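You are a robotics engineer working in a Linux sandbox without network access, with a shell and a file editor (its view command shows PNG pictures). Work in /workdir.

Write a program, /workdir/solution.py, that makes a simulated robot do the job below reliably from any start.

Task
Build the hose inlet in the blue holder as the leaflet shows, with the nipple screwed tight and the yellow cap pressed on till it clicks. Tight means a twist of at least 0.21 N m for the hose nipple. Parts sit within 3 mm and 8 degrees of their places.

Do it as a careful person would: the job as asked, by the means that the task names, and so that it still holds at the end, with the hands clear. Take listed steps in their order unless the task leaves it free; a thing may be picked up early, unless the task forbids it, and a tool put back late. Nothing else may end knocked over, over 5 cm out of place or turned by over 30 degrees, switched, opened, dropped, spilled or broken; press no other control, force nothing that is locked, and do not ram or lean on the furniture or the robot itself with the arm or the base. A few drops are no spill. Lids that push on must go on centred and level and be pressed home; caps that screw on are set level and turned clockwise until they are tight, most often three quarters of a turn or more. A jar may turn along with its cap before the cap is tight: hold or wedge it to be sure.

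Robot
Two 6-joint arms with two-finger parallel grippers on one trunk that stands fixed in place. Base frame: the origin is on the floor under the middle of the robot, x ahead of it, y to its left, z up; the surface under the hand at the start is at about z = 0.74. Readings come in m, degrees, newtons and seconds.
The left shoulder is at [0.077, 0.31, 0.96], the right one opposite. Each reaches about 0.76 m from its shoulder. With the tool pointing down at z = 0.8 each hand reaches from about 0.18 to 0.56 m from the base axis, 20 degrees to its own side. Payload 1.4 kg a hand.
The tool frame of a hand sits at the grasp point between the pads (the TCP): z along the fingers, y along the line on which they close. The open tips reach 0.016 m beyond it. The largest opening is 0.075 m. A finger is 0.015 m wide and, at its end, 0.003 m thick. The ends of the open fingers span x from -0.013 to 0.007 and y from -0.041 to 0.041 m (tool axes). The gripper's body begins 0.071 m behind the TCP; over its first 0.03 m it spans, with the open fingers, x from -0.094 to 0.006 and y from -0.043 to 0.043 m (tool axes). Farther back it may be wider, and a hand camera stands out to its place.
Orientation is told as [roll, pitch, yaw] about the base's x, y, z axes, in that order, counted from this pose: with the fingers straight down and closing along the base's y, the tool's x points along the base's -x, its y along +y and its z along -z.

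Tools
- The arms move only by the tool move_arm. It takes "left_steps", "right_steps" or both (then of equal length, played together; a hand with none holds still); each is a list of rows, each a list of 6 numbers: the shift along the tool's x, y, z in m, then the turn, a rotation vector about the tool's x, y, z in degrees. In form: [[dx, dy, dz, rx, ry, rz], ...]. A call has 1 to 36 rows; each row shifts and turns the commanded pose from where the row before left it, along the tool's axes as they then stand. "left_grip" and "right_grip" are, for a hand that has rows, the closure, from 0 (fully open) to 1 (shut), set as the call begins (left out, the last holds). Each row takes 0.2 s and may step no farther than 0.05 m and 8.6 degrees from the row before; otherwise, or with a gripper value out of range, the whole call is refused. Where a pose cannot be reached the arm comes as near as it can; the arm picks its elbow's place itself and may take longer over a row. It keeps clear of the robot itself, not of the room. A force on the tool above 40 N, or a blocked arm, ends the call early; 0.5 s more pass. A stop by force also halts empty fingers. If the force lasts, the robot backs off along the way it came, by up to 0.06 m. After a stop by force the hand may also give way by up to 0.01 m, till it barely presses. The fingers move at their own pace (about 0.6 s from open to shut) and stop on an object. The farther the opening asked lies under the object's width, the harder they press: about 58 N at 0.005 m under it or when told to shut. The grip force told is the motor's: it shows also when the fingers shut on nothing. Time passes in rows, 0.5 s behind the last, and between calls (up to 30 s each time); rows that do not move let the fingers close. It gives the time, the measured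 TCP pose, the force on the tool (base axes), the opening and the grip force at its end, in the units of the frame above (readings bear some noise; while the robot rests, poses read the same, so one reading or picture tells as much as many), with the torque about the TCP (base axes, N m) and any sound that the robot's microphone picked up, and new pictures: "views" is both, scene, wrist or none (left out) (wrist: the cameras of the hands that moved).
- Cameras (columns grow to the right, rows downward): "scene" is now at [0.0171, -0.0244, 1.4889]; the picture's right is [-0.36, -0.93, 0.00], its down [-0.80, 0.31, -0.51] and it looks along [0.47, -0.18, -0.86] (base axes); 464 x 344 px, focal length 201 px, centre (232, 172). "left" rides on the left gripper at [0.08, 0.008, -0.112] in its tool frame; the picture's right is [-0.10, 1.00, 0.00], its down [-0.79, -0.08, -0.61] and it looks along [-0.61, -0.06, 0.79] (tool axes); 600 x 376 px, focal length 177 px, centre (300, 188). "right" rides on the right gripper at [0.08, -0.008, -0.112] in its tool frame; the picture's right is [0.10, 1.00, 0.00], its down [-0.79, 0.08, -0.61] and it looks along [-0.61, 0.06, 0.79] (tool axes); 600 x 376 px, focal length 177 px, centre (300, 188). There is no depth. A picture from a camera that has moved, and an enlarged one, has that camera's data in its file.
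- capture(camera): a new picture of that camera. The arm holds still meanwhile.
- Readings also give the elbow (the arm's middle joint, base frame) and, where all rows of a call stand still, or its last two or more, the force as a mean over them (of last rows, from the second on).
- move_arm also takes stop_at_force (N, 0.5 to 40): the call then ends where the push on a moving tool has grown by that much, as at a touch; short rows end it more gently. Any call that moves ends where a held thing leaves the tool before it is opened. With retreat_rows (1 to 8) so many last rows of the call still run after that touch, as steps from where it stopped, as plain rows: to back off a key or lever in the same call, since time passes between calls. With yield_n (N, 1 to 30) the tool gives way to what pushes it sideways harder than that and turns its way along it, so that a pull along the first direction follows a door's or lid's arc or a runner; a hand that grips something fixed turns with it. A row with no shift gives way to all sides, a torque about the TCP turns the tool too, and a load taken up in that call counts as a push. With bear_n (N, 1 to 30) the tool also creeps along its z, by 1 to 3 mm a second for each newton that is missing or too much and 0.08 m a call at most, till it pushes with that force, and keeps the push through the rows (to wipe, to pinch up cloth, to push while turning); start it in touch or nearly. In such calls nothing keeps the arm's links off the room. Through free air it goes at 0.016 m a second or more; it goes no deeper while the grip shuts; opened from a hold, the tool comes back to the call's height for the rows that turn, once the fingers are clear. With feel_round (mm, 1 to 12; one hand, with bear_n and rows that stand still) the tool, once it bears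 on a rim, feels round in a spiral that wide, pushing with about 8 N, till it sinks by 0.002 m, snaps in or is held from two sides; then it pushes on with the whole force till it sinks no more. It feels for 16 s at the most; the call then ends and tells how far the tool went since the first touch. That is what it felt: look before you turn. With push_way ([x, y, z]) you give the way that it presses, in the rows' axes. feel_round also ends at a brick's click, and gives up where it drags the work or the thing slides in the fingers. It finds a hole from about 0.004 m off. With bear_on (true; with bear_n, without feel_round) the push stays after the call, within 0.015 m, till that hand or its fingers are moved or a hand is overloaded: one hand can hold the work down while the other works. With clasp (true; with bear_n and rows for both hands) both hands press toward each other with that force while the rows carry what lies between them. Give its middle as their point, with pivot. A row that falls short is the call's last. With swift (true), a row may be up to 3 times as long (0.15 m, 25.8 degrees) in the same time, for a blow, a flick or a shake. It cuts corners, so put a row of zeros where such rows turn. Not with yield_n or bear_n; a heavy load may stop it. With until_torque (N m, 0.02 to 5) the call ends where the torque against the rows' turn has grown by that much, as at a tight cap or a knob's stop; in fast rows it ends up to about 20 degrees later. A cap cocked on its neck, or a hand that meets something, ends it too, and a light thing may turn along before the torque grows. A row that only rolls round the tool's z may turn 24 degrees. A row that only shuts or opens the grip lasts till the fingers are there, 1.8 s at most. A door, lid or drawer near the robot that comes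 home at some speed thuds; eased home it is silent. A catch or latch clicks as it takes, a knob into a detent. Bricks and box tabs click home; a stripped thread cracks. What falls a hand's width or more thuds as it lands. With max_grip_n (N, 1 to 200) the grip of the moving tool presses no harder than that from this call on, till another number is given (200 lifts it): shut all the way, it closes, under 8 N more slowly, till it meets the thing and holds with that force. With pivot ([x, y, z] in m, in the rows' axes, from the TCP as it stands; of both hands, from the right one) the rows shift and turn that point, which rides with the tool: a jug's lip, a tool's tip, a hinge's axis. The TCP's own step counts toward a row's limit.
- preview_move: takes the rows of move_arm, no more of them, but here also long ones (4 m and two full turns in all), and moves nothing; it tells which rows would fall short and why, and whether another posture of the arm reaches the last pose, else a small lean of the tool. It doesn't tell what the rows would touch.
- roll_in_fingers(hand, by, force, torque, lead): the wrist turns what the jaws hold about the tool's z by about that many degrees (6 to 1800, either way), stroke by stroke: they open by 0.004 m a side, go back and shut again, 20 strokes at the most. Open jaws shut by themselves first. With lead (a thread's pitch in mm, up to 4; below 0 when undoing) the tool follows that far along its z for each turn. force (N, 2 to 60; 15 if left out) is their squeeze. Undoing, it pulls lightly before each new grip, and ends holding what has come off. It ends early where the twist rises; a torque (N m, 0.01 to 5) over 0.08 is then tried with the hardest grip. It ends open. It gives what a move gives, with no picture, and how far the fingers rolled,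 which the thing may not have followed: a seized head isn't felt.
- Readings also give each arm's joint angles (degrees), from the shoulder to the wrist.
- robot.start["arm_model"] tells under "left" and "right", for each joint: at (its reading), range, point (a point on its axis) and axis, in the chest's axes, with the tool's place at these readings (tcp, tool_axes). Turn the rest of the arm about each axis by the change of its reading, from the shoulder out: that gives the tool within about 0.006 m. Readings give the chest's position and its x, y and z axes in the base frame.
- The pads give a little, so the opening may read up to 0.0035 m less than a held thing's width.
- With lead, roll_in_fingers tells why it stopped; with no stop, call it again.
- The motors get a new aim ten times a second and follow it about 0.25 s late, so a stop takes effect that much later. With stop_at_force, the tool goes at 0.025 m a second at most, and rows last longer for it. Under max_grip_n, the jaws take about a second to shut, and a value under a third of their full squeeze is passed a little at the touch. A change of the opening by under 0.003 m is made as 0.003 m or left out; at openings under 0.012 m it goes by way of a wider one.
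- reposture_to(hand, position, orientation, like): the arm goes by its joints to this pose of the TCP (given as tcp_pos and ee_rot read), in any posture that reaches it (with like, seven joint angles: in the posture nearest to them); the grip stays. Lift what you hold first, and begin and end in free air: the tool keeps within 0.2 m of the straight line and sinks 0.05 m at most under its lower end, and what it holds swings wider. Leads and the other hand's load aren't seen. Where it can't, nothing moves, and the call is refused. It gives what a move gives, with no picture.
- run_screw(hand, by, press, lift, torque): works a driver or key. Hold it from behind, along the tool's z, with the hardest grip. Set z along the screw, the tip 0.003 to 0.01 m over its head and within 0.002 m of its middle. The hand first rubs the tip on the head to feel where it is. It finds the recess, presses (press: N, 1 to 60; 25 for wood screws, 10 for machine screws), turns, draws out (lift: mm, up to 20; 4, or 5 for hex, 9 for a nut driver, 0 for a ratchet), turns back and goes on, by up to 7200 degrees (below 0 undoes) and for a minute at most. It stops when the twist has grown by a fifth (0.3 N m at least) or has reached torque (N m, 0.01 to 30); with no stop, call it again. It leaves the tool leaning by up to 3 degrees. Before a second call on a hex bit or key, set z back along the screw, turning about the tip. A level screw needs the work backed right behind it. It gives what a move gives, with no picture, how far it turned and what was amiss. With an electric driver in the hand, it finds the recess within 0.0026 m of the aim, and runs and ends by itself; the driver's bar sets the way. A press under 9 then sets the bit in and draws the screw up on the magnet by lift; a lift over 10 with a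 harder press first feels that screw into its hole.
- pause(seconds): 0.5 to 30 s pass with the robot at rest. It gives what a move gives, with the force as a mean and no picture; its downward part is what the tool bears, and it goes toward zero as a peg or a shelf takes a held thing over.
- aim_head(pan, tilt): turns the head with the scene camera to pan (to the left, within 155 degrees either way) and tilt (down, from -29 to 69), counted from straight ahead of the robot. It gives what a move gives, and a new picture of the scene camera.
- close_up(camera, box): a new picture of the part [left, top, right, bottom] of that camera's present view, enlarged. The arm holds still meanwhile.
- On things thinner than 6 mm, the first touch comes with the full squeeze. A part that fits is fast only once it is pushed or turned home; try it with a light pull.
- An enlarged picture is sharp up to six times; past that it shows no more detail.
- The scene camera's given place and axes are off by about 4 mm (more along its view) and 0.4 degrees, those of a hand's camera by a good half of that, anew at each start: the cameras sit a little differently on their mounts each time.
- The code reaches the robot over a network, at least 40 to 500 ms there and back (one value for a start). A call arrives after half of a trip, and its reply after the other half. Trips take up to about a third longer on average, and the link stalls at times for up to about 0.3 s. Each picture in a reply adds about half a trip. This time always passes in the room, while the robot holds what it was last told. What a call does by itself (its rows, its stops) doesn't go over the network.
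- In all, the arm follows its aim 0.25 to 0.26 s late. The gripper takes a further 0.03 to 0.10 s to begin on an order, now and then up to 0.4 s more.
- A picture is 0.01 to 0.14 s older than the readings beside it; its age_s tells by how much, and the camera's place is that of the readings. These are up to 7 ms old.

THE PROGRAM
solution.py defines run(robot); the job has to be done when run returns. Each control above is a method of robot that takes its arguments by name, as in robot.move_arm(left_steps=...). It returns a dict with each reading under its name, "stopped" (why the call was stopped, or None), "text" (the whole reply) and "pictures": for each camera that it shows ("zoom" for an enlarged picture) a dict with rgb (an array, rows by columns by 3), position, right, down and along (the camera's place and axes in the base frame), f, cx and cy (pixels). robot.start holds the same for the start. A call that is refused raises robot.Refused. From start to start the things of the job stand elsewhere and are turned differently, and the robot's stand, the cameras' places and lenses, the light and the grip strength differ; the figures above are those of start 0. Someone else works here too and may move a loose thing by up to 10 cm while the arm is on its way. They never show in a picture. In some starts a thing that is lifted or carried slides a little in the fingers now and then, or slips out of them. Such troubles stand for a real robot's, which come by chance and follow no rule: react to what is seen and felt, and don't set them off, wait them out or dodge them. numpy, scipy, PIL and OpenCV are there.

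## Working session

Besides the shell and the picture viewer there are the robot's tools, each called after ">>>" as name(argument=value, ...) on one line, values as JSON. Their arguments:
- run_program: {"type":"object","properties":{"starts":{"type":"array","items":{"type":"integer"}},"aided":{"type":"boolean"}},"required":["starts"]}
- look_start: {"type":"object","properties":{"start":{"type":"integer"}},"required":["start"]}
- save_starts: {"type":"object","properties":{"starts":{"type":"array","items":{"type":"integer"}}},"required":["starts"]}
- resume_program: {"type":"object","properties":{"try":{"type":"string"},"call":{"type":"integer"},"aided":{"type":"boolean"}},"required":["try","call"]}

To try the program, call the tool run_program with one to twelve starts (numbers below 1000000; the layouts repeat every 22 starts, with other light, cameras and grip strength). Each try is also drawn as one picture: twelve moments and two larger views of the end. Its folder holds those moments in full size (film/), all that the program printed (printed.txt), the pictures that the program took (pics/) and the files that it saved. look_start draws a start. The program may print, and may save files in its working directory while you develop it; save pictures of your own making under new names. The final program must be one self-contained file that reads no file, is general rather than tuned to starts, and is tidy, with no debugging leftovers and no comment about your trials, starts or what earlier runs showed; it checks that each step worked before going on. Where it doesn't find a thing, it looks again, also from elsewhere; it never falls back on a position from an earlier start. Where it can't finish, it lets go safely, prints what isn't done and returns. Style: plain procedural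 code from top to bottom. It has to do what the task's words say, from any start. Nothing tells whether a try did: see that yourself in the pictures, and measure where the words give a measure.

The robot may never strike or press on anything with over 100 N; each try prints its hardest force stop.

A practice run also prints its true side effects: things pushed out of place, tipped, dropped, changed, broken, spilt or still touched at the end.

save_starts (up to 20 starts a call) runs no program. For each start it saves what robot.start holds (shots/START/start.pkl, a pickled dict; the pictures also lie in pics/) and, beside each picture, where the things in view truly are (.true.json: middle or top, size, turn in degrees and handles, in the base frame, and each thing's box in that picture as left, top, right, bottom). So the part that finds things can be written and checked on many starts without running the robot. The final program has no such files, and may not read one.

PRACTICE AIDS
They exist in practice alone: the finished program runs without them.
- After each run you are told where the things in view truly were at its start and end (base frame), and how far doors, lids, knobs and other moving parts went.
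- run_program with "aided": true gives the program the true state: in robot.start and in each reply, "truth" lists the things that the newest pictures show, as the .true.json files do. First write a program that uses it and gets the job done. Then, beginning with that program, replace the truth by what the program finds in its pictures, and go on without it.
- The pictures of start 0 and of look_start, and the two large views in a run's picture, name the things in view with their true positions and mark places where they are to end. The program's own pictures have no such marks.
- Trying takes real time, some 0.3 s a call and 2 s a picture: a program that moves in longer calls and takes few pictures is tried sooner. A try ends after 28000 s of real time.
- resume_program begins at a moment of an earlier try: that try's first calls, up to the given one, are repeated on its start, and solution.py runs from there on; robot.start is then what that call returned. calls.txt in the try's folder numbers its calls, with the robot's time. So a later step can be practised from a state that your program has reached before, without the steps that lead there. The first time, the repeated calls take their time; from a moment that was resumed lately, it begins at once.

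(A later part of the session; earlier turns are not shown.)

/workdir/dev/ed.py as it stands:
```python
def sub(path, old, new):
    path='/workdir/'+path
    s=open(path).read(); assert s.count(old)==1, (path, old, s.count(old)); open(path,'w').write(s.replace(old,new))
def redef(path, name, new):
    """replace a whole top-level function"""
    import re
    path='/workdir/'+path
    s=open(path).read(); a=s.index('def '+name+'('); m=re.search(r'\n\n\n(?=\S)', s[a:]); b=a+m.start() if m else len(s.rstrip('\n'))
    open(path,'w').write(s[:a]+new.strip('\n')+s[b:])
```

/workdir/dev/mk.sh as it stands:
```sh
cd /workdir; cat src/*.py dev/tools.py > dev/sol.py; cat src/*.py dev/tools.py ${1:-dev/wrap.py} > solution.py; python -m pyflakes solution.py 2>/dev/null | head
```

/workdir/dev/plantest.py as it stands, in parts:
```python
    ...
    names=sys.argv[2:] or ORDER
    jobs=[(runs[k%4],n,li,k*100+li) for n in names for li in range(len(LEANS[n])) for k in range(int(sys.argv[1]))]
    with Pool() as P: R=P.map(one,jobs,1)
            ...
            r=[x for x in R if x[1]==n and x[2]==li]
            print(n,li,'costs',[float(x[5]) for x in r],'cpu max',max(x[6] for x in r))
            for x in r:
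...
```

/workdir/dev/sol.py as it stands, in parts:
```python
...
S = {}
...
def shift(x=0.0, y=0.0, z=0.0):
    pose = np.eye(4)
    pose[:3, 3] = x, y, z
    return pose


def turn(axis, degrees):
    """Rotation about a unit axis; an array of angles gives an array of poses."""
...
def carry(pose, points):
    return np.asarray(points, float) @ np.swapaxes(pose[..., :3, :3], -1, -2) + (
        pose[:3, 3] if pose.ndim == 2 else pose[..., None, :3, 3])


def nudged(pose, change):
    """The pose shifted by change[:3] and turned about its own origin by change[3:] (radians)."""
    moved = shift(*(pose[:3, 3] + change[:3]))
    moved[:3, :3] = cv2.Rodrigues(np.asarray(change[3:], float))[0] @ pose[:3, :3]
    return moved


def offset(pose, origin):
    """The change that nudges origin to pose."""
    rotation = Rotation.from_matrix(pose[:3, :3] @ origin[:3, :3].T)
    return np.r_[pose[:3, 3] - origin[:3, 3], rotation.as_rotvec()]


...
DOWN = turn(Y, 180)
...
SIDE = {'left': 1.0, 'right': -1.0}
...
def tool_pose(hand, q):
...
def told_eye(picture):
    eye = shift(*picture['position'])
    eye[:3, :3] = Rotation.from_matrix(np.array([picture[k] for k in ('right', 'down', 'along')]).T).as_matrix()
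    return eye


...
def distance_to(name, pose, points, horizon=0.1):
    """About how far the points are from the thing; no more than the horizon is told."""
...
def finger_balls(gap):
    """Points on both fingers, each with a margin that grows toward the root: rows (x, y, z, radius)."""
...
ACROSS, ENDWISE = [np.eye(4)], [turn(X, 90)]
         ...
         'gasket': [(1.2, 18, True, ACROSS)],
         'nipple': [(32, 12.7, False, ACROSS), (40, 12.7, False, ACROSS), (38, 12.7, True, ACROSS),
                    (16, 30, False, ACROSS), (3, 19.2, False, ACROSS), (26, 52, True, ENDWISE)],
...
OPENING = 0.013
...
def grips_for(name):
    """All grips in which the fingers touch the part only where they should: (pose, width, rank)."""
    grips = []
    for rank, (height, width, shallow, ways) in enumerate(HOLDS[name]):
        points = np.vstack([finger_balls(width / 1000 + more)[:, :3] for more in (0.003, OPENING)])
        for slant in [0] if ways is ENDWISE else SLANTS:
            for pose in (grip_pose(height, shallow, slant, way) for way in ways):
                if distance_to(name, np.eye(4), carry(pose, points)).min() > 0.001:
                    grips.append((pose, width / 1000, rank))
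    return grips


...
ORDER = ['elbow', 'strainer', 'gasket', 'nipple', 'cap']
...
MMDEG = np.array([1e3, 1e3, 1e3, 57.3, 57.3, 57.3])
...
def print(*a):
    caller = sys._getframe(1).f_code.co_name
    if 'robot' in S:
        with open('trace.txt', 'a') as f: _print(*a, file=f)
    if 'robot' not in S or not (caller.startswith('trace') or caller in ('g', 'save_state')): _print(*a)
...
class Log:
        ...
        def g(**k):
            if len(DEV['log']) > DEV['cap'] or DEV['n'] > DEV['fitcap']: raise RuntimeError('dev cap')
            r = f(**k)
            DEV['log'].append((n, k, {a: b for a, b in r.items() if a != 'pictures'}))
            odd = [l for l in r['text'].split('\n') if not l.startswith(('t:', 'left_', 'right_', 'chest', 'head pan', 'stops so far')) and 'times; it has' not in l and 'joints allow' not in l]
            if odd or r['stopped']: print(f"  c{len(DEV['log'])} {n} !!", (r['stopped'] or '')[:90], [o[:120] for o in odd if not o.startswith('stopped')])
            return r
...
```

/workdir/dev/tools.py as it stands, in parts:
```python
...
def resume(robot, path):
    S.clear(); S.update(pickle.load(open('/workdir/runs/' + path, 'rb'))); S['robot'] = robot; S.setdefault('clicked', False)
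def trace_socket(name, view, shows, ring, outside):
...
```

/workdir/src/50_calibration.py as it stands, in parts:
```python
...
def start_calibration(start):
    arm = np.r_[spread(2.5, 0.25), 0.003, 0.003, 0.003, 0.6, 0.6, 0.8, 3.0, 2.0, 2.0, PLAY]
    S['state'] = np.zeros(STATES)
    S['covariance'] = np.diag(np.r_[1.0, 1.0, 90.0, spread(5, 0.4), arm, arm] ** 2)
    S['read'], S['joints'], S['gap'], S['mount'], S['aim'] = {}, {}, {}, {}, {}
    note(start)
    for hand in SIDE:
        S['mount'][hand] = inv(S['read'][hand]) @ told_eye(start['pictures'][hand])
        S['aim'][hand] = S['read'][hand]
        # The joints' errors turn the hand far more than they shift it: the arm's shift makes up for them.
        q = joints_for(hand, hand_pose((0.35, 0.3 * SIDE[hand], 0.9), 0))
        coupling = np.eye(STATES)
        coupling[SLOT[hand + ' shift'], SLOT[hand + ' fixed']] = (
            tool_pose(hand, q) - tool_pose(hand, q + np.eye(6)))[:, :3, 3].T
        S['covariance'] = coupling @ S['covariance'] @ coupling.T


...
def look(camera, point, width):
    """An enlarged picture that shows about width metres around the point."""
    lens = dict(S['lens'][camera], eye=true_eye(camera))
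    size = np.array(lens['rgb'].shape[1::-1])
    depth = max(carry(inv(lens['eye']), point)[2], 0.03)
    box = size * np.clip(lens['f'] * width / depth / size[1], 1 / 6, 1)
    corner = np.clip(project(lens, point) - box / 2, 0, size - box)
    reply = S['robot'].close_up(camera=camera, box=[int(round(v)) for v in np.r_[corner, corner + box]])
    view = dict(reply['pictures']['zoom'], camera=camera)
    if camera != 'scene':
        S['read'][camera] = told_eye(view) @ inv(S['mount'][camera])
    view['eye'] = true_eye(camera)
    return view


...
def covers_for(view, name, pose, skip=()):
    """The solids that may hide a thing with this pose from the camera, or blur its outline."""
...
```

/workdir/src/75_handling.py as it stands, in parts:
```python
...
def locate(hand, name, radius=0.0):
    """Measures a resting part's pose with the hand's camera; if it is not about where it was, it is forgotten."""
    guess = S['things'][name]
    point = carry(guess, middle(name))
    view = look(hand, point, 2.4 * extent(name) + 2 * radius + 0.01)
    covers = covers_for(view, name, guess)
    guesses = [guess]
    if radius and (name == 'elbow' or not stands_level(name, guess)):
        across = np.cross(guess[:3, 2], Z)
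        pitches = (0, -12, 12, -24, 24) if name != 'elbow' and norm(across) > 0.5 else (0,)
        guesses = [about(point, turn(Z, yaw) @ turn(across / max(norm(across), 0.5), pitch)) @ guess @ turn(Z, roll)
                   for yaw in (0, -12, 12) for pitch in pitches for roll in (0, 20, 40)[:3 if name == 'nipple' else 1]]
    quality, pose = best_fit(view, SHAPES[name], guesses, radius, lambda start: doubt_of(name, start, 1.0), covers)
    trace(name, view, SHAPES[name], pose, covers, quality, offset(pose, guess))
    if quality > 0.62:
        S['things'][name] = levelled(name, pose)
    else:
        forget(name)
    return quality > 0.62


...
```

```bash
cd /workdir; cut -c1-170 runs/038_start6/printed.txt | sed -n '56,112p' | grep -v "at grip\|gripped"; cut -c1-190 runs/038_start7/printed.txt | sed -n '120,145p'
```

```text
  [42] c101 strainer right q=0.93 [-0.2  0.3 -0.1 -0.5 -0.  -1.1]
  [43] c110 held strainer right q=0.92 [ 0.4  0.4  0.1 -0.5 -1.1  0.4]
  [44] c112 held strainer right q=0.94 [ 0.7  0.1 -0.   0.1  0.5 -0.3]
  [45] c113 holder right q=0.96 [-0.1  0.5  0.5  0.7  0.3  0.1]
  [46] c114 held strainer right q=0.94 [-1.1 -0.4 -0.2  0.1  0.2  0.7]
  [47] c115 inlet right q=0.81 [ 0.3  0.6  0.  -0.  -0.  -0.3]
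  [48] c117 holder right q=0.97 [-0.5  0.9 -0.1  0.3  0.2  0.2]
  [49] c118 held strainer right q=0.99 [-0.3 -0.1 -0.1  0.1  0.5  0.1]
  [50] c119 inlet right q=0.80 [ 0.6  0.8  0.  -0.  -0.  -0.3]
  c119 line_up 0.0090: off [ 0.3 -1.4  0.6  0.3  0.3 -0.2] lead [-1.1  0.4 -1.8 -0.1  0.4  0.1] F [0.3, 0.7, 0.9] M [0.01, 0.01, 0.0] gap 0.0175 grip 6.4
  [51] c123 holder right q=0.96 [0.  0.2 0.3 0.2 0.1 0. ]
  [52] c124 held strainer right q=0.00 [0. 0. 0. 0. 0. 0.]
Trying again: the strainer cannot be seen against the holder
  plan strainer cost 0.0 st 1/4 rank 0 slant 5 from [ 0.505 -0.163  0.766] tilt 5 to [ 0.4   -0.22   0.766] tilt 5
  [53] c130 held strainer right q=0.94 [ 0.4  0.   0.2 -0.4 -1.  -0.3]
  c134 down: off [ 0.2  0.4 -0.1 -0.2 -0.1  0.1] lead [-1.4  0.3 -3.7  0.   0.2 -0.1] F [0.3, -0.5, 1.7] M [0.0, 0.02, 0.03] gap 0.0175 grip 7.1
  [54] c140 strainer right q=0.95 [ 0.2 -0.1  0.4  0.  -0.4 -0.6]
  plan strainer cost 0.2 st 1/2 rank 0 slant 5 from [ 0.401 -0.22   0.767] tilt 5 to [ 0.451 -0.052  0.821] tilt 5
  [55] c143 strainer right q=0.95 [ 0.1 -0.9 -0.   0.  -0.4 -1.1]
  [56] c146 strainer right q=0.94 [-0.2  0.3 -0.3 -0.1 -0.4 -0.4]
  [57] c153 held strainer right q=0.93 [-0.3 -0.   0.1 -0.3 -0.4 -0.4]
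  [58] c155 held strainer right q=0.88 [ 0.6  0.2  0.  -0.2  0.6 -0.3]
  [59] c156 holder right q=0.99 [ 0.6 -0.1  0.7 -0.4  0.   0.2]
  [60] c157 held strainer right q=0.88 [-0.8 -0.1 -0.2 -0.1 -0.4 -0.9]
  [61] c158 inlet right q=0.89 [ 0.4  0.5  0.  -0.  -0.  -0.1]
  [62] c160 holder right q=0.99 [-0.  -0.2 -0.  -0.2  0.1  0. ]
  [63] c161 held strainer right q=0.97 [ 0.1  0.  -0.   0.1  0.7  0.3]
  [64] c162 inlet right q=0.90 [ 0.5  0.5  0.   0.  -0.  -0. ]
  c162 line_up 0.0090: off [-0.7 -0.1  1.5 -0.5 -0.3  0.2] lead [-0.2  0.4 -1.9  0.   0.2 -0.1] F [0.1, 0.3, 0.3] M [0.03, 0.02, -0.03] gap 0.0173 grip 9.7
  [65] c174 holder right q=0.98 [ 1.  -1.1  0.7 -0.1 -0.1 -0.2]
  [66] c175 held strainer right q=0.00 [0. 0. 0. 0. 0. 0.]
Trying again: the strainer cannot be seen against the holder
  plan strainer cost 0.0 st 1/4 rank 0 slant 5 from [ 0.4   -0.22   0.766] tilt 5 to [ 0.4   -0.22   0.766] tilt 5
  [67] c181 held strainer right q=0.93 [-0.1 -0.1  0.1 -0.1 -1.  -0.5]
  c185 down: off [ 1.1  0.4 -0.4 -0.1 -0.2 -0.1] lead [-2.3 -1.2 -3.6 -0.1  0.8 -0. ] F [0.3, -0.4, 2.9] M [0.03, 0.0, -0.01] gap 0.0173 grip 9.7
  [68] c191 strainer right q=0.95 [ 1.3  0.9  0.   0.1 -0.4  1.6]
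  plan strainer cost 0.3 st 1/2 rank 0 slant 10 from [ 0.402 -0.219  0.767] tilt 10 to [ 0.451 -0.052  0.821] tilt 10
  [69] c194 strainer right q=0.94 [ 0.3 -0.7 -0.1  0.1 -0.4  1.2]
  [70] c197 strainer right q=0.89 [-0.1 -0.5  0.   0.1 -0.2 -0.6]
  [71] c205 held strainer right q=0.90 [ 0.2 -0.2  0.1  0.2 -0.3  0.5]
  [72] c207 held strainer right q=0.92 [ 1.3  0.8  0.1  0.  -0.4  0.7]
  [73] c208 holder right q=0.98 [ 0.5  0.2  0.3  0.2 -0.   0.1]
  [74] c209 held strainer right q=0.88 [-0.8 -0.7 -0.1  0.3  0.4  0.4]
  [75] c210 inlet right q=0.79 [ 0.4  0.5  0.   0.  -0.1 -0. ]
  [76] c212 holder right q=0.99 [-0.1 -0.2  0.1  0.2  0.2 -0. ]
  [77] c213 held strainer right q=0.87 [-0.  -0.  -0.1  0.1  0.1  0.6]
  [78] c214 inlet right q=0.77 [ 0.5  0.5  0.   0.  -0.  -0.1]
  c214 line_up 0.0090: off [-0.9  0.4  0.6 -0.   0.1 -0.1] lead [ 0.5 -0.6 -1.5 -0.1 -0.   0.1] F [0.9, 0.5, -0.2] M [0.0, 0.0, -0.02] gap 0.0175 grip 6.9
  [79] c223 holder right q=0.97 [ 0.2 -0.  -0.2  0.2 -0.1  0. ]
  [80] c224 held strainer right q=0.94 [ 0.   0.  -0.1 -0.1 -0.1 -0.3]
  [81] c225 inlet right q=0.75 [ 0.4  0.5  0.  -0.  -0.  -0. ]
  [90] c220 inlet left q=0.88 [ 0.7  0.5  0.  -0.   0.   0.5]
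  c220 line_up 0.0072: off [ 0.7 -0.5  2.1  0.3 -0.6 -0.2] lead [-0.2  0.3  0.2 -0.2  0.1 -0.2] F [-3.2, 3.7, -0.9] M [-0.04, -0.01, 0.02] gap 0.017 grip 7.0
  [91] c235 holder left q=0.96 [ 0.1 -0.   0.4 -0.1 -0.   0. ]
  [92] c236 held gasket left q=1.00 [0.2 0.  0.1 0.1 0.1 0.3]
  [93] c237 inlet left q=0.89 [ 0.5  0.4  0.  -0.   0.   0.4]
  c237 line_up 0.0072: off [-0.3 -0.7  0.1  0.3 -0.2 -0.2] lead [-0.  -0.8  2.1 -0.5 -0.1 -0.1] F [1.0, -0.3, -0.5] M [-0.01, 0.01, 0.0] gap 0.017 grip 7.5
  [94] c244 holder left q=0.99 [-1.1 -0.1  1.6 -0.  -0.1 -0.1]
  [95] c245 inlet left q=0.71 [-0.1  0.  -0.   0.  -0.1  1. ]
  [96] c246 socket gasket ring 0.99 outside 0.000
c246 NOTE gasket seated leans False
Done: gasket onto the strainer
STATE 2 call 246
  plan nipple cost 6.5 st 1/77 rank 0 slant 50 from [0.613 0.156 0.761] tilt 39 to [ 0.496 -0.043  0.836] tilt 50
  [97] c250 nipple left q=0.81 [-2.4 -1.1 -0.3 -2.1  4.9 -0.9]
  [98] c253 nipple left q=0.72 [ 1.   2.  -0.1 -0.8 -0.3 -0.2]
Trying again: the hand does not get to the nipple
  plan nipple cost 8.4 st 27/77 rank 2 slant -45 from [0.611 0.169 0.759] tilt 46 to [0.364 0.007 0.789] tilt 45
  [99] c266 nipple left q=0.84 [ 0.1 -5.2  0.7 -1.3 -0.4 -0. ]
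  [100] c270 nipple left q=0.69 [ 0.4 -2.3 -1.5  0.3  0.2  0.2]
  c276 at grip: off [ 0.6 -0.2 -0.  -0.1  0.1  0. ] lead [-2.1 -0.5 -3.4  0.1  0.5  0. ] F [-0.4, -0.6, 1.0] M [-0.02, 0.03, 0.02] gap 0.0259 grip 0.0
  c277 gripped: off [ 0.5 -0.5 -0.  -0.3  0.1  0.2] lead [-2.  -0.2 -3.4  0.3  0.4 -0.2] F [2.4, 0.3, 2.3] M [0.0, 0.03, 0.01] gap 0.0115 grip 37.2
  [101] c281 held nipple left q=0.80 [-0.5 -0.8 -0.1 -0.8 -0.1  1.8]
  [102] c283 held nipple left q=0.70 [ 0.3  0.1  0.2  0.1  0.3 -0.4]
  c285 down: off [ 0.6 -0.1 -1.5  0.1  0.1  0.2] lead [ 0.1 -1.5  2.6 -0.8  0.2  0.1] F [-0.3, 0.3, 0.5] M [0.01, -0.02, -0.02] gap 0.0115 grip 37.1
  [103] c291 nipple left q=0.65 [-0.   1.6 -0.6 -0.   0.2  0.8]
  plan nipple cost 0.7 st 1/2 rank 0 slant 15 from [ 0.357 -0.001  0.781] tilt 15 to [ 0.498 -0.051  0.84 ] tilt 15
```

```bash
cd /workdir; cat dev/show.py; python dev/show.py 038_start14 left 121 166 | cut -c1-190; sed -n '62,80p' runs/038_start14/printed.txt | cut -c1-100
```

```text
import pickle,sys
D=pickle.load(open(f'runs/{sys.argv[1]}/log.pkl','rb')); hand=sys.argv[2]
off=int(sys.argv[5]) if len(sys.argv)>5 else 0
for i in range(int(sys.argv[3]),int(sys.argv[4])+1):
    n,k,r=D['log'][i-1-off]
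    if hand+'_tcp_pos' in r:
        print(i,n,len(k.get(hand+'_steps',[])),{a:b for a,b in k.items() if 'steps' not in a},r['t'],r[hand+'_tcp_pos'],r[hand+'_ee_rot'],'F',r[hand+'_wrist_force'],'M',r[hand+'_moment'],r[hand+'_finger_gap'],r[hand+'_gripper_force'],(r['stopped'] or '')[:70])
    else: print(i,n)
121 close_up
122 move_arm 3 {} 165.2 [0.4514, 0.0559, 0.8224] [-1.3, -5.6, -132.4] F [2.8, -3.0, 0.0] M [0.04, 0.0, 0.05] 0.0168 8.2 
123 move_arm 1 {} 166.0 [0.4505, 0.0557, 0.8214] [-1.5, -5.5, -132.5] F [-1.1, 0.7, 0.6] M [0.05, 0.01, 0.03] 0.0168 8.1 
124 move_arm 1 {} 166.9 [0.4525, 0.0538, 0.8207] [-0.8, -5.5, -132.5] F [2.2, -2.4, -1.0] M [0.01, -0.02, 0.03] 0.0168 8.6 
125 move_arm 1 {} 167.8 [0.4505, 0.0544, 0.8195] [-1.2, -5.5, -132.6] F [-3.4, 2.0, -0.1] M [0.03, -0.02, -0.03] 0.0168 8.2 
126 move_arm 1 {} 168.6 [0.4529, 0.054, 0.8226] [-0.9, -5.5, -132.5] F [0.0, -0.6, -0.1] M [0.0, -0.02, 0.01] 0.0168 8.3 
127 move_arm 1 {} 169.5 [0.4523, 0.0547, 0.8217] [-1.0, -5.5, -132.5] F [0.2, -1.1, 0.5] M [-0.01, -0.01, -0.02] 0.0168 8.2 
128 move_arm 1 {} 170.3 [0.4523, 0.0547, 0.8217] [-1.0, -5.5, -132.4] F [1.3, -1.1, -0.1] M [0.03, 0.03, -0.01] 0.0168 8.5 
129 move_arm 1 {} 171.2 [0.4523, 0.0547, 0.8217] [-1.0, -5.5, -132.4] F [0.7, 0.0, 0.1] M [-0.02, 0.0, -0.01] 0.0168 7.8 
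130 move_arm 1 {} 172.0 [0.4509, 0.0543, 0.8207] [-1.2, -5.5, -132.5] F [-0.1, 1.2, 0.1] M [-0.04, 0.04, 0.0] 0.0168 8.4 
131 move_arm 1 {} 172.9 [0.4516, 0.0548, 0.821] [-1.1, -5.5, -132.5] F [0.3, 0.5, -0.2] M [0.02, -0.01, -0.01] 0.0168 8.2 
132 move_arm 1 {} 173.7 [0.4516, 0.0547, 0.8211] [-1.1, -5.5, -132.4] F [-0.6, -0.5, -0.4] M [0.0, -0.01, -0.03] 0.0168 7.9 
133 close_up
134 close_up
135 close_up
136 move_arm 1 {} 175.8 [0.4516, 0.0547, 0.8212] [-1.1, -5.5, -132.5] F [0.4, 0.6, 0.1] M [-0.01, 0.04, 0.0] 0.0168 8.3 
137 move_arm 1 {} 176.7 [0.4516, 0.0547, 0.8212] [-1.1, -5.5, -132.5] F [-0.9, -0.5, 0.0] M [0.0, 0.0, 0.01] 0.0168 8.1 
138 move_arm 1 {} 177.5 [0.4509, 0.0544, 0.8205] [-1.0, -5.8, -132.5] F [1.4, -2.3, -0.3] M [0.03, -0.03, 0.02] 0.0168 7.7 
139 move_arm 1 {} 178.4 [0.4499, 0.0543, 0.8204] [-1.3, -5.8, -132.5] F [-2.8, 1.6, 0.3] M [-0.04, -0.04, 0.01] 0.0168 8.7 
140 move_arm 1 {} 179.2 [0.4521, 0.0544, 0.823] [-1.0, -5.8, -132.5] F [-0.6, 0.4, -0.1] M [0.0, -0.05, 0.01] 0.0168 8.5 
141 move_arm 1 {} 180.1 [0.4521, 0.0535, 0.8229] [-1.0, -5.8, -132.6] F [-1.1, 0.8, 0.2] M [-0.01, -0.03, 0.01] 0.0168 8.2 
142 move_arm 1 {} 180.9 [0.4526, 0.0533, 0.8229] [-0.8, -5.8, -132.6] F [0.5, -0.1, 0.6] M [0.0, -0.02, 0.02] 0.0168 8.1 
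143 move_arm 1 {} 181.8 [0.4525, 0.0533, 0.8228] [-0.8, -5.8, -132.6] F [-0.1, -0.2, -0.1] M [0.01, -0.03, 0.0] 0.0168 8.3 
144 move_arm 1 {} 182.6 [0.4527, 0.0538, 0.8226] [-0.8, -5.7, -132.5] F [0.1, -0.8, 0.2] M [0.02, 0.0, 0.02] 0.0168 8.1 
145 move_arm 1 {} 183.6 [0.451, 0.0549, 0.8196] [-1.1, -6.0, -132.4] F [-3.9, 1.2, -0.7] M [0.01, -0.09, 0.0] 0.0168 8.0 
146 move_arm 1 {} 184.4 [0.4516, 0.0536, 0.8212] [-1.0, -5.9, -132.6] F [-0.8, 0.6, 0.4] M [-0.02, -0.01, 0.03] 0.0168 7.9 
147 close_up
148 close_up
149 close_up
150 move_arm 1 {} 186.5 [0.4502, 0.0539, 0.8209] [-1.5, -5.7, -132.5] F [-3.0, 2.5, 0.2] M [-0.04, 0.01, 0.02] 0.0168 8.2 
151 move_arm 1 {} 187.3 [0.4507, 0.0542, 0.8209] [-1.4, -5.8, -132.4] F [-3.1, 1.4, 0.0] M [-0.01, -0.02, -0.02] 0.0168 7.6 
152 move_arm 1 {} 188.2 [0.4508, 0.0541, 0.8211] [-1.3, -5.8, -132.4] F [-0.3, 0.5, -1.4] M [0.03, -0.02, 0.0] 0.0168 8.2 
153 move_arm 1 {} 189.0 [0.4508, 0.0535, 0.819] [-1.2, -5.7, -132.6] F [-3.8, 2.3, -0.3] M [-0.05, -0.06, 0.03] 0.0168 8.4 
154 move_arm 1 {} 189.8 [0.4516, 0.0543, 0.8195] [-1.1, -5.6, -132.5] F [0.2, -0.3, -0.3] M [0.0, -0.05, -0.04] 0.0168 8.4 
155 move_arm 1 {} 190.7 [0.4512, 0.0544, 0.8194] [-1.2, -5.7, -132.5] F [-0.5, 0.6, -0.7] M [0.01, 0.02, 0.04] 0.0168 8.1 
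156 move_arm 1 {} 191.5 [0.4518, 0.054, 0.8214] [-1.1, -5.7, -132.5] F [-1.1, 0.1, 0.0] M [-0.03, -0.03, -0.03] 0.0168 8.6 
157 close_up
158 close_up
159 close_up
160 move_arm 1 {} 193.5 [0.4504, 0.0551, 0.8209] [-1.3, -5.7, -132.5] F [3.1, -1.7, 0.1] M [0.0, 0.03, -0.02] 0.0168 8.2 
161 move_arm 1 {} 194.4 [0.4513, 0.0545, 0.8213] [-1.2, -5.7, -132.5] F [-0.9, 0.1, -0.6] M [-0.01, 0.03, -0.01] 0.0168 7.6 
162 move_arm 1 {} 195.3 [0.4511, 0.054, 0.8215] [-1.2, -5.7, -132.5] F [0.7, 0.7, 0.2] M [-0.03, 0.0, 0.03] 0.0168 8.1 
163 close_up
164 close_up
165 close_up
166 move_arm 1 {} 197.3 [0.4511, 0.054, 0.8215] [-1.2, -5.7, -132.5] F [-0.6, 0.3, -0.6] M [0.04, 0.0, -0.01] 0.0168 8.2 
  [47] c120 held strainer left q=0.96 [ 0.  -0.  -0.   0.   0.   0.1]
  [48] c121 inlet left q=0.74 [ 0.3  0.6  0.   0.  -0.  -0.5]
  c121 line_up 0.0090: off [ 0.6 -0.2  0.1 -0.   0.2  0.1] lead [-0.8  1.3 -0.8  0.  -0.   0. ] F [-
  [49] c133 holder left q=0.95 [-0.3 -0.7  0.2 -0.   0.  -0.1]
  [50] c134 held strainer left q=1.00 [-0.   0.   0.  -0.  -0.   0.2]
  [51] c135 inlet left q=0.75 [ 0.3  0.5  0.   0.  -0.  -0.5]
  c135 line_up -0.0054: off [ 1.4 -0.2 -0.4 -0.2 -0.3  0.1] lead [-1.1  0.8  0.5 -0.2  0.1 -0.1] F [
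  [52] c147 holder left q=0.96 [-0.4 -0.3 -0.2  0.1  0.  -0.1]
  [53] c148 held strainer left q=1.00 [-0.  -0.   0.   0.  -0.1  0.6]
  [54] c149 inlet left q=0.75 [ 0.3  0.6 -0.  -0.   0.  -0.5]
  c149 line_up -0.0054: off [ 1.6 -1.4  0.2 -0.6 -0.2  0. ] lead [-2.1  1.2 -1.3 -0.1  0.3  0. ] F [
  [55] c157 holder left q=0.95 [-0.2 -0.   0.2  0.1 -0.1 -0.1]
  [56] c158 held strainer left q=1.00 [-0.   0.   0.  -0.  -0.   0.3]
  [57] c159 inlet left q=0.74 [ 0.3  0.6  0.   0.  -0.  -0.5]
  c159 line_up -0.0054: off [ 2.  -1.   0.2 -0.4 -0.3  0.1] lead [-1.4  0.8  1.5 -0.3 -0.1 -0. ] F [
  [58] c163 holder left q=0.94 [ 0.  -0.4 -0.1 -0.1  0.  -0.1]
  [59] c164 held strainer left q=1.00 [-0.  0.  0. -0.  0. -0.]
  [60] c165 inlet left q=0.74 [ 0.3  0.6  0.   0.  -0.  -0.5]
  c165 line_up -0.0054: off [ 1.1 -0.6  0.2 -0.4 -0.2  0.1] lead [-1.3  0.1  1.4 -0.4 -0.1 -0. ] F [
```

```bash
cd /workdir; cat > dev/exp23.py <<'E'
import sys; sys.path.insert(0,'dev')
from sol import *
for run in sys.argv[1:]:
  d=pickle.load(open(f'runs/{run}/log.pkl','rb'))
  for f in d['fits']:
    h=f['view']['camera']
    if h=='scene' or f['what']!='holder' or not 100<f['call']<200: continue
    r=[l[2] for l in d['log'][:f['call']] if h+'_tcp_pos' in l[2] and l[0]=='move_arm'][-1]
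    roll,pitch,yaw=r[h+'_ee_rot']
    read=shift(*r[h+'_tcp_pos'])@turn(Z,yaw)@turn(Y,pitch)@turn(X,roll)@DOWN
    print(run,f['n'],f['call'],h,(offset(told_eye(f['view'])@inv(d['S']['mount'][h]),read)*MMDEG).round(2), f['view'].get('age_s'))
E
python dev/exp23.py 038_start14 038_start6
```

```text
038_start14 43 114 left [ 1.38 -0.77 -0.29  0.12 -0.03 -0.01] 0.049
038_start14 46 119 left [ 1.85 -0.91  0.13  0.09 -0.07 -0.1 ] 0.035
038_start14 49 133 left [ 1.47 -1.   -0.07  0.07 -0.03 -0.1 ] 0.044
038_start14 52 147 left [ 1.53 -1.27  0.18  0.07 -0.09  0.01] 0.037
038_start14 55 157 left [ 1.46 -1.23  0.15  0.11 -0.08 -0.04] 0.054
038_start14 58 163 left [ 1.39 -0.99 -0.03  0.11 -0.08 -0.06] 0.023
038_start14 61 171 left [ 1.43 -1.04 -0.28  0.07 -0.05  0.04] 0.033
038_start14 64 178 left [ 1.45 -0.96  0.04  0.11 -0.04 -0.01] 0.039
038_start6 45 113 right [-0.28  1.24 -0.16 -0.01 -0.13  0.21] 0.024
038_start6 48 117 right [ 0.    0.81 -0.59 -0.01  0.04  0.12] 0.027
038_start6 51 123 right [-0.05  0.28 -0.18 -0.   -0.1   0.03] 0.055
038_start6 59 156 right [ 0.13 -0.44 -0.67 -0.21  0.02  0.02] 0.049
038_start6 62 160 right [ 0.2  -0.79 -0.7  -0.14  0.01  0.04] 0.048
038_start6 65 174 right [ 0.5  -0.64 -0.54 -0.2  -0.06  0.01] 0.033
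```

```bash
cd /workdir; cat > dev/exp23.py <<'E'
import sys; sys.path.insert(0,'dev')
from sol import *
for run in sys.argv[1:]:
  d=pickle.load(open(f'runs/{run}/log.pkl','rb'))
  for h in SIDE:
    M=[];B=[];Rs=[]
    for f in d['fits']:
        if f['view']['camera']!=h or f['what']!='holder': continue
        r=[l[2] for l in d['log'][:f['call']] if h+'_tcp_pos' in l[2] and l[0]=='move_arm'][-1]
        roll,pitch,yaw=r[h+'_ee_rot']
        read=shift(*r[h+'_tcp_pos'])@turn(Z,yaw)@turn(Y,pitch)@turn(X,roll)@DOWN
        M.append(offset(inv(read)@told_eye(f['view']),d['S']['mount'][h])*MMDEG); Rs.append(read[:3,:3])
    M=np.array(M)
    print(run,h,len(M),'mount',(d['S']['mount'][h][:3,3]*1000).round(1),'median',np.median(M,0).round(2),'sd',M.std(0).round(2))
    if run.endswith('14') and h=='left': print(M[:22].round(1))
E
python dev/exp23.py 038_start14 038_start6 038_start5 038_start9 038_start12; python - <<'E'
import pickle
d=pickle.load(open('/workdir/runs/038_start14/log.pkl','rb'))
print(d['log'][132][2]); print({k:v for k,v in d['fits'][48]['view'].items() if k!='rgb'})
E
```

```text
038_start14 left 64 mount [  79.3    6.9 -112.7] median [-0.19  0.33 -0.09  0.02  0.05  0.02] sd [0.54 0.86 0.32 0.04 0.05 0.05]
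[[-0.8  0.8 -0.   0.1  0.1 -0. ]
 [-0.1 -0.   0.1  0.1  0.   0. ]
 [-0.3 -0.2  0.5 -0.   0.   0. ]
 [-0.6  1.6  0.2 -0.   0.1  0.1]
 [-0.7  1.2 -0.2  0.   0.1 -0. ]
 [ 0.2  1.7  0.1  0.1  0.1  0. ]
 [ 0.3  2.1 -0.4  0.   0.1  0.1]
 [ 0.1  2.  -0.1  0.   0.1  0.1]
 [-0.1  1.9 -0.4 -0.   0.1 -0. ]
 [-0.2  2.  -0.4  0.   0.1  0. ]
 [-0.1  1.8 -0.2  0.   0.1  0.1]
 [ 0.1  1.7  0.1  0.   0.1 -0. ]
 [ 0.1  1.8 -0.2  0.   0.1  0. ]
 [ 0.8  0.2 -0.4  0.1 -0.   0.1]
 [ 0.7 -0.1 -0.2  0.1 -0.   0. ]
 [ 0.2 -0.2  0.1  0.   0.   0. ]
 [ 0.7 -0.1 -0.2  0.   0.  -0. ]
 [ 0.3 -0.  -0.3  0.  -0.   0. ]
 [-0.4  2.4 -0.5 -0.   0.1  0.2]
 [ 0.4  1.7 -0.5 -0.1  0.1 -0. ]
 [ 0.1  1.9 -0.1 -0.   0.1  0.1]
 [-0.   1.8  0.3  0.   0.1 -0. ]]
038_start14 right 9 mount [  79.6   -7.4 -110.8] median [ 0.21 -0.21 -0.41  0.    0.03 -0.04] sd [0.18 0.34 0.33 0.06 0.08 0.04]
038_start6 left 14 mount [  80.     7.  -112.7] median [-1.18  0.01  0.01  0.01  0.02 -0.  ] sd [0.36 0.61 0.38 0.06 0.05 0.06]
038_start6 right 47 mount [  79.5   -7.8 -111. ] median [ 0.51 -0.12  0.12 -0.05  0.12 -0.05] sd [0.39 0.34 0.34 0.06 0.08 0.05]
038_start5 left 36 mount [  80.4    8.2 -113. ] median [-0.59  0.19 -0.17 -0.02  0.02 -0.  ] sd [0.61 0.65 0.34 0.05 0.07 0.06]
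038_start5 right 16 mount [  80.    -8.  -110.9] median [-0.06  0.15 -0.2  -0.07  0.03  0.05] sd [0.36 0.32 0.15 0.05 0.07 0.04]
038_start9 left 11 mount [  79.9    8.6 -112.8] median [-0.11 -0.62 -0.15 -0.01  0.07 -0.02] sd [0.26 0.28 0.16 0.05 0.03 0.04]
038_start9 right 45 mount [  79.6   -7.7 -111.3] median [ 0.15 -0.08 -0.02  0.08  0.01 -0.01] sd [0.23 0.25 0.19 0.05 0.03 0.04]
038_start12 left 6 mount [  79.1    8.2 -112.3] median [ 0.03  0.17 -0.21 -0.06  0.08  0.09] sd [0.31 0.35 0.38 0.07 0.06 0.09]
038_start12 right 44 mount [  79.9   -7.8 -111.2] median [-0.27  0.19  0.06  0.08 -0.03 -0.04] sd [0.31 0.26 0.19 0.06 0.05 0.05]
{'stopped': None, 'text': '3.17 times; it has an f, cx and cy of its own', '3.17 times; it has an f, cx and cy of its own': ''}
{'position': array([0.5203, 0.1136, 0.9256]), 'right': array([ 0.6674, -0.7447, -0.0097]), 'down': array([-0.5374, -0.4907,  0.6859]), 'along': array([-0.5155, -0.4525, -0.7277]), 'f': 561.9, 'cx': 301.6, 'cy': 337.2, 'age_s': 0.044, 'camera': 'left', 'eye': array([[ 0.63613389, -0.57900993, -0.50998155,  0.5207394 ],
       [-0.77145921, -0.46566391, -0.43359867,  0.10601366],
       [ 0.01357793,  0.66925677, -0.74290714,  0.927081  ],
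       [ 0.        ,  0.        ,  0.        ,  1.        ]])}
```

```bash
cd /workdir; cat > dev/exp23.py <<'E'
import sys; sys.path.insert(0,'dev')
from sol import *
for run in sys.argv[1:]:
  d=pickle.load(open(f'runs/{run}/log.pkl','rb'))
  for h in SIDE:
    A=[];B=[];P=[];T=[]
    for f in d['fits']:
        if f['view']['camera']!=h or f['what']!='holder': continue
        r=[l[2] for l in d['log'][:f['call']] if h+'_tcp_pos' in l[2] and l[0]=='move_arm'][-1]
        roll,pitch,yaw=r[h+'_ee_rot']
        read=shift(*r[h+'_tcp_pos'])@turn(Z,yaw)@turn(Y,pitch)@turn(X,roll)@DOWN
        fk=tool_pose(h,np.delete(r[h+'_joint angles'],2))
        mount=d['S']['mount'][h].copy(); mount[:3,3]=[0.08,0.008*SIDE[h],-0.112]
        A.append(offset(read,fk)*MMDEG); B.append(offset(told_eye(f['view'])@inv(mount),fk)*MMDEG); P.append(read[:3,3]); T.append(r['t'])
    A,B=np.array(A),np.array(B)
    if len(A)>30:
        print(run,h,len(A),'read-fk',A.mean(0).round(2),A.std(0).round(2),'\n      told-fk',B.mean(0).round(2),B.std(0).round(2))
        if run.endswith('14'):
            for a,b,p,t in list(zip(A,B,P,T))[4:34]: print(t,p,a[:3].round(1),b[:3].round(1),(a-b)[:3].round(1))
E
python dev/exp23.py 038_start14 038_start6 038_start5 038_start9
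```

```text
038_start14 left 64 read-fk [-0.06 -0.03 -0.    0.   -0.01 -0.01] [0.23 0.28 0.28 0.04 0.05 0.05] 
      told-fk [ 0.85 -0.85  0.87  0.   -0.02 -0.05] [0.53 0.4  0.29 0.07 0.06 0.06]
32.6 [0.396 0.124 0.839] [-0.1 -0.4  0.1] [ 0.8 -1.3  0.9] [-0.9  1.  -0.8]
158.0 [0.451 0.054 0.852] [-0.  -0.2  0.1] [ 0.1 -0.8  0.7] [-0.2  0.5 -0.5]
162.6 [0.451 0.055 0.836] [0.3 0.2 0.2] [ 0.9 -0.4  1.2] [-0.6  0.6 -0.9]
173.7 [0.452 0.055 0.821] [-0.5 -0.2 -0.3] [-0.2 -0.9  0.5] [-0.2  0.7 -0.7]
184.4 [0.452 0.054 0.821] [-0.2 -0.  -0. ] [ 0.1 -1.   0.9] [-0.3  1.  -1. ]
191.5 [0.452 0.054 0.821] [-0.3  0.9 -0.4] [-0.  -0.1  0.5] [-0.2  1.  -1. ]
195.3 [0.451 0.054 0.822] [0.2 0.  0.1] [ 0.3 -0.7  0.9] [-0.2  0.7 -0.8]
200.7 [0.451 0.053 0.821] [-0.2 -0.3  0.4] [ 0.  -1.   0.9] [-0.2  0.8 -0.5]
205.4 [0.451 0.053 0.822] [ 0.2  0.  -0.1] [ 0.4 -0.6  0.8] [-0.2  0.7 -0.9]
253.4 [0.454 0.052 0.855] [ 0.3 -0.3  0.3] [ 1.2 -1.   1.4] [-0.9  0.7 -1.1]
256.5 [0.454 0.053 0.838] [ 0.2  0.4 -0.2] [ 1.4 -0.3  0.7] [-1.2  0.7 -0.9]
263.2 [0.454 0.054 0.822] [ 0.  -0.4 -0.1] [ 1.4 -0.7  0.5] [-1.4  0.3 -0.5]
268.6 [0.453 0.053 0.822] [-0.2  0.2 -0.2] [ 0.9 -0.4  0.7] [-1.1  0.6 -0.9]
278.8 [0.442 0.15  0.853] [-0.2  0.4  0. ] [1.2 0.1 0.8] [-1.4  0.3 -0.7]
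301.5 [0.45  0.055 0.854] [-0.3 -0.2 -0.1] [ 0.  -1.4  0.9] [-0.4  1.2 -1. ]
305.9 [0.449 0.053 0.828] [-0.1  0.4 -0.3] [ 0.5 -0.2  0.7] [-0.6  0.6 -1. ]
314.8 [0.45  0.053 0.821] [-0.2 -0.5  0.2] [ 0.2 -1.3  0.9] [-0.4  0.8 -0.7]
319.3 [0.45  0.052 0.822] [-0.1 -0.1  0.4] [ 0.1 -1.   0.8] [-0.1  1.  -0.4]
328.3 [0.45  0.052 0.822] [-0.4  0.3 -0.3] [-0.1 -0.6  0.2] [-0.2  0.9 -0.6]
332.9 [0.45  0.052 0.82 ] [ 0.4 -0.1  0.4] [ 0.3 -1.1  1.4] [ 0.1  1.  -0.9]
342.5 [0.45  0.052 0.822] [ 0.1 -0.1 -0.1] [ 0.2 -1.   0.7] [-0.1  0.9 -0.8]
344.5 [0.45  0.053 0.822] [ 0.   0.3 -0.1] [-0.3 -1.7  1.2] [ 0.4  2.  -1.3]
384.8 [0.454 0.053 0.854] [ 0.  -0.4  0.3] [ 1.7 -0.7  1.1] [-1.7  0.2 -0.8]
388.7 [0.454 0.053 0.829] [ 0.4 -0.2  0.2] [ 1.6 -0.9  1.1] [-1.2  0.7 -0.9]
395.1 [0.453 0.052 0.822] [-0.2 -0.3  0. ] [ 1.4 -0.8  1.1] [-1.6  0.5 -1.1]
398.7 [0.453 0.052 0.822] [-0.2  0.3 -0.1] [ 1.4 -0.5  0.9] [-1.6  0.7 -1. ]
406.6 [0.453 0.053 0.821] [-0.5 -0.4  0.3] [ 0.8 -0.9  1.1] [-1.3  0.5 -0.8]
415.6 [0.44  0.152 0.853] [-0.4 -0.1 -0.3] [ 0.6 -0.7  0.4] [-1.   0.6 -0.7]
499.9 [0.439 0.051 0.875] [ 0.1 -0.2 -0.2] [ 1.1 -0.9  0.8] [-1.   0.7 -0.9]
499.9 [0.439 0.051 0.875] [ 0.1 -0.2 -0.2] [ 1.1 -0.9  0.8] [-1.   0.7 -0.9]
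038_start6 right 47 read-fk [-0.06 -0.02 -0.05 -0.01  0.01  0.  ] [0.27 0.24 0.29 0.04 0.06 0.05] 
      told-fk [-0.1   0.06 -1.39 -0.12  0.    0.06] [0.47 0.47 0.51 0.08 0.07 0.07]
038_start5 left 36 read-fk [-0.04 -0.02  0.01 -0.    0.   -0.  ] [0.23 0.31 0.3  0.05 0.04 0.06] 
      told-fk [-0.61  0.41  1.05  0.03  0.03  0.02] [0.54 0.49 0.61 0.05 0.07 0.07]
038_start9 right 45 read-fk [-0.02 -0.05 -0.01  0.    0.    0.01] [0.23 0.29 0.26 0.04 0.05 0.05] 
      told-fk [ 0.09  0.21 -0.62 -0.03 -0.06 -0.  ] [0.37 0.37 0.31 0.04 0.06 0.05]
```

```bash
cd /workdir; cat > dev/exp23.py <<'E'
import sys, glob; sys.path.insert(0,'dev')
from sol import *
A=[];B=[];D=[]
for run in glob.glob('runs/038_*'):
  d=pickle.load(open(f'{run}/log.pkl','rb'))
  for h in SIDE:
    prev=None
    for f in d['fits']:
        if f['view']['camera']!=h or f['what']!='holder' or f['q']<0.85: continue
        r=[l[2] for l in d['log'][:f['call']] if h+'_tcp_pos' in l[2] and l[0]=='move_arm'][-1]
        roll,pitch,yaw=r[h+'_ee_rot']
        read=shift(*r[h+'_tcp_pos'])@turn(Z,yaw)@turn(Y,pitch)@turn(X,roll)@DOWN
        seen=inv(f['view']['eye'])@f['pose']@shift(z=0.06)
        cur=(read, read@d['S']['mount'][h]@seen, told_eye(f['view'])@seen)
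        if prev is not None and 1e-5<norm(offset(read,prev[0])[:3])<0.02 and norm(offset(read,prev[0])[3:])<0.03:
            A.append(offset(cur[1],prev[1])*MMDEG); B.append(offset(cur[2],prev[2])*MMDEG); D.append(norm(offset(read,prev[0])[:3]))
        prev=cur
A,B,D=np.array(A),np.array(B),np.array(D)
for lo,hi in ((0,0.003),(0.003,0.02)):
    m=(D>lo)&(D<hi)
    print(m.sum(),'read',A[m].std(0).round(2),np.median(abs(A[m]),0).round(2),'\n   told',B[m].std(0).round(2),np.median(abs(B[m]),0).round(2))
E
python dev/exp23.py
```

```text
158 read [0.48 0.58 0.47 0.09 0.08 0.1 ] [0.25 0.26 0.23 0.06 0.06 0.05] 
   told [0.32 0.43 0.26 0.06 0.06 0.07] [0.15 0.21 0.15 0.04 0.04 0.03]
113 read [0.62 0.68 0.46 0.08 0.09 0.1 ] [0.4  0.42 0.29 0.06 0.05 0.06] 
   told [0.54 0.59 0.3  0.07 0.07 0.08] [0.36 0.32 0.18 0.04 0.05 0.05]
```

```bash
cd /workdir; python - <<'E'
import sys; sys.path.insert(0,'dev')
from ed import *
sub('src/50_calibration.py', """        S['read'][camera] = told_eye(view) @ inv(S['mount'][camera])
""", """        # The place that is told with a picture is steadier than the tool's reading.
        told, bracket = told_eye(view), S['bracket'][camera]
        S['bracket'][camera] = nudged(bracket, 0.35 * offset(inv(S['read'][camera]) @ told, bracket))
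        S['read'][camera] = told @ inv(S['bracket'][camera])
""")
sub('src/50_calibration.py', "    S['read'], S['joints'], S['gap'], S['mount'], S['aim'] = {}, {}, {}, {}, {}\n", "    S.update(read={}, aim={}, joints={}, gap={}, mount={}, bracket={})\n")
sub('src/50_calibration.py', "        S['mount'][hand] = inv(S['read']", "        S['mount'][hand] = S['bracket'][hand] = inv(S['read']")
sub('src/75_handling.py', """    covers = covers_for(view, name, guess)

    def doubt""", """    covers = covers_for(view, name, guess, ['elbow'] * (name == 'strainer'))

    def doubt""")
sub('dev/tools.py', "S.setdefault('clicked', False)", "S.setdefault('clicked', False); S.setdefault('bracket', dict(S['mount']))")
E
sh dev/mk.sh; python mont.py /tmp/m.png 3 0.7 runs/038_start7/fit_097.jpg runs/038_start7/fit_098.jpg runs/038_start7/fit_099.jpg runs/038_start7/fit_100.jpg runs/038_start7/fit_101.jpg runs/038_start7/fit_103.jpg; python dev/show.py 038_start7 left 249 264 | cut -c1-170
```

```text
249 move_arm 1 {'left_grip': 0.6573333333333333, 'max_grip_n': 200} 324.3 [0.6007, 0.153, 0.8103] [-18.4, 35.5, 85.0] F [-0.1, -0.2, 0.6] M [0.02, -0.01, -0.01] 0.0259 0.
250 close_up
251 move_arm 7 {} 327.1 [0.6054, 0.1513, 0.7809] [-17.4, 36.9, 84.6] F [-0.8, 0.1, 0.0] M [0.02, 0.01, 0.01] 0.0259 0.0 
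252 move_arm 1 {} 328.0 [0.6052, 0.1519, 0.7794] [-17.4, 36.9, 84.6] F [-1.0, 0.6, 0.1] M [0.02, 0.01, 0.01] 0.0259 0.0 
253 close_up
254 move_arm 4 {} 329.9 [0.6106, 0.154, 0.7667] [-18.9, 38.0, 83.4] F [-5.4, -1.4, 2.4] M [0.05, -0.02, 0.01] 0.0262 0.0 
255 move_arm 1 {} 330.8 [0.6111, 0.154, 0.7667] [-18.7, 38.0, 83.5] F [-3.2, -0.3, 3.9] M [0.26, 0.06, 0.07] 0.0262 0.2 
256 move_arm 1 {} 331.7 [0.611, 0.1541, 0.767] [-18.8, 38.3, 83.4] F [-1.9, 0.1, 2.7] M [0.33, 0.13, 0.14] 0.0262 0.3 
257 move_arm 1 {} 332.6 [0.6114, 0.1536, 0.7682] [-18.6, 38.9, 83.3] F [-1.4, -0.3, 3.7] M [0.4, 0.15, 0.17] 0.0262 0.1 
258 move_arm 4 {} 334.1 [0.6115, 0.1538, 0.7691] [-18.4, 39.1, 83.4] F [-0.8, -0.3, 0.4] M [0.01, 0.02, -0.01] 0.0259 0.1 
259 move_arm 1 {'left_grip': 0.4813333333333334, 'max_grip_n': 200} 335.3 [0.6156, 0.1538, 0.7716] [-20.1, 39.0, 82.3] F [0.8, -0.6, 0.7] M [0.1, -0.02, -0.04] 0.039 0.1 
260 move_arm 3 {} 336.6 [0.6074, 0.1538, 0.7775] [-18.3, 39.2, 83.5] F [1.3, 0.3, -1.0] M [-0.04, 0.0, -0.01] 0.039 0.1 
261 move_arm 2 {} 337.7 [0.6097, 0.1541, 0.7828] [-19.2, 38.8, 82.9] F [2.0, -0.6, -0.8] M [0.0, 0.02, -0.02] 0.039 0.1 
262 move_arm 2 {} 338.8 [0.6099, 0.1537, 0.79] [-19.3, 38.8, 82.8] F [0.0, -0.2, -0.6] M [-0.02, -0.01, -0.02] 0.039 0.0 
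263 move_arm 6 {} 340.7 [0.6107, 0.155, 0.8173] [-19.5, 38.8, 82.7] F [-3.2, -0.2, 0.2] M [0.03, 0.0, 0.0] 0.039 0.1 
264 move_arm 29 {} 355.5 [0.5972, 0.1663, 0.8005] [19.0, -42.9, -97.7] F [0.9, 0.8, -0.9] M [-0.01, 0.02, -0.01] 0.039 0.1 
```

View /tmp/m.png

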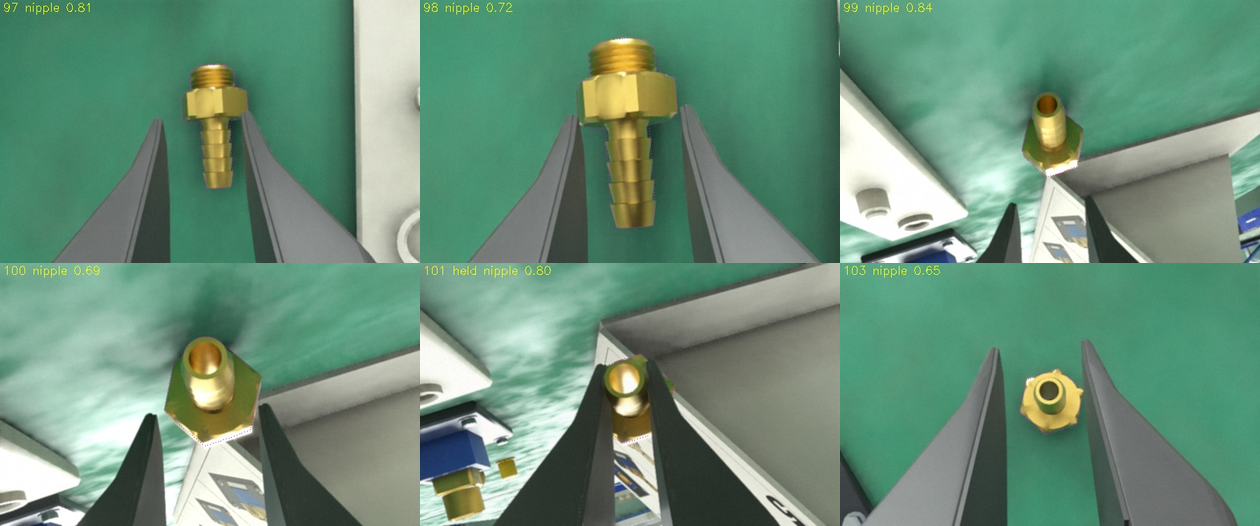

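```bash
cd /workdir; python - <<'E'
import sys; sys.path.insert(0,'dev')
from ed import *
sub('src/70_planning.py', """        points = np.vstack([finger_balls(width / 1000 + more)[:, :3] for more in (0.003, OPENING)])
""", """        points = np.array([finger_balls(width / 1000 + more)[:, :3] for more in (0.003, OPENING)])
""")
sub('src/70_planning.py', "if distance_to(name, np.eye(4), carry(pose, points)).min() > 0.001:", "if (distance_to(name, np.eye(4), carry(pose, points)).min(1) > (0.001, 0.0035)).all():")
sub('src/70_planning.py', "(32, 12.7, False, ACROSS), (40, 12.7, False, ACROSS), (38, 12.7, True, ACROSS)", "(35, 12.7, False, ACROSS), (42, 12.7, False, ACROSS), (39, 12.7, True, ACROSS)")
E
sh dev/mk.sh; python - <<'E'
import sys; sys.path.insert(0,'dev')
from sol import *
for n in ORDER: print(n, np.bincount([g[2] for g in grips_for(n)]))
E
sed -i "s/for li in range(len(LEANS\[n\])) for k/for li in range(len(LEANS[n])) if not os.environ.get('L') or str(li) in os.environ['L'] for k/; s/            print(n,li,'costs'/            if r: print(n,li,'costs'/" dev/plantest.py; L=1 python dev/plantest.py 6 cap;  L=4 python dev/plantest.py 8 elbow
```

```text
elbow [696  80]
strainer [40 22 28  1]
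gasket [40]
nipple [28 31 31 40  3  1]
cap [38 34 40  1]
cap 1 costs [14.8, 14.6, 17.2, 13.6, 14.8, 15.1] cpu max 9.3
elbow 4 costs [inf, inf, 15.9, 15.3, 12.7, inf, 18.1, 16.4] cpu max 12.1
     FAIL ('038_start3', 'elbow', 4, array([ 0.64, -0.04]), 171, inf, 9.1)
     FAIL ('038_start5', 'elbow', 4, array([0.6, 0.1]), -102, inf, 9.3)
     FAIL ('038_start5', 'elbow', 4, array([ 0.28, -0.4 ]), 34, inf, 9.1)
```

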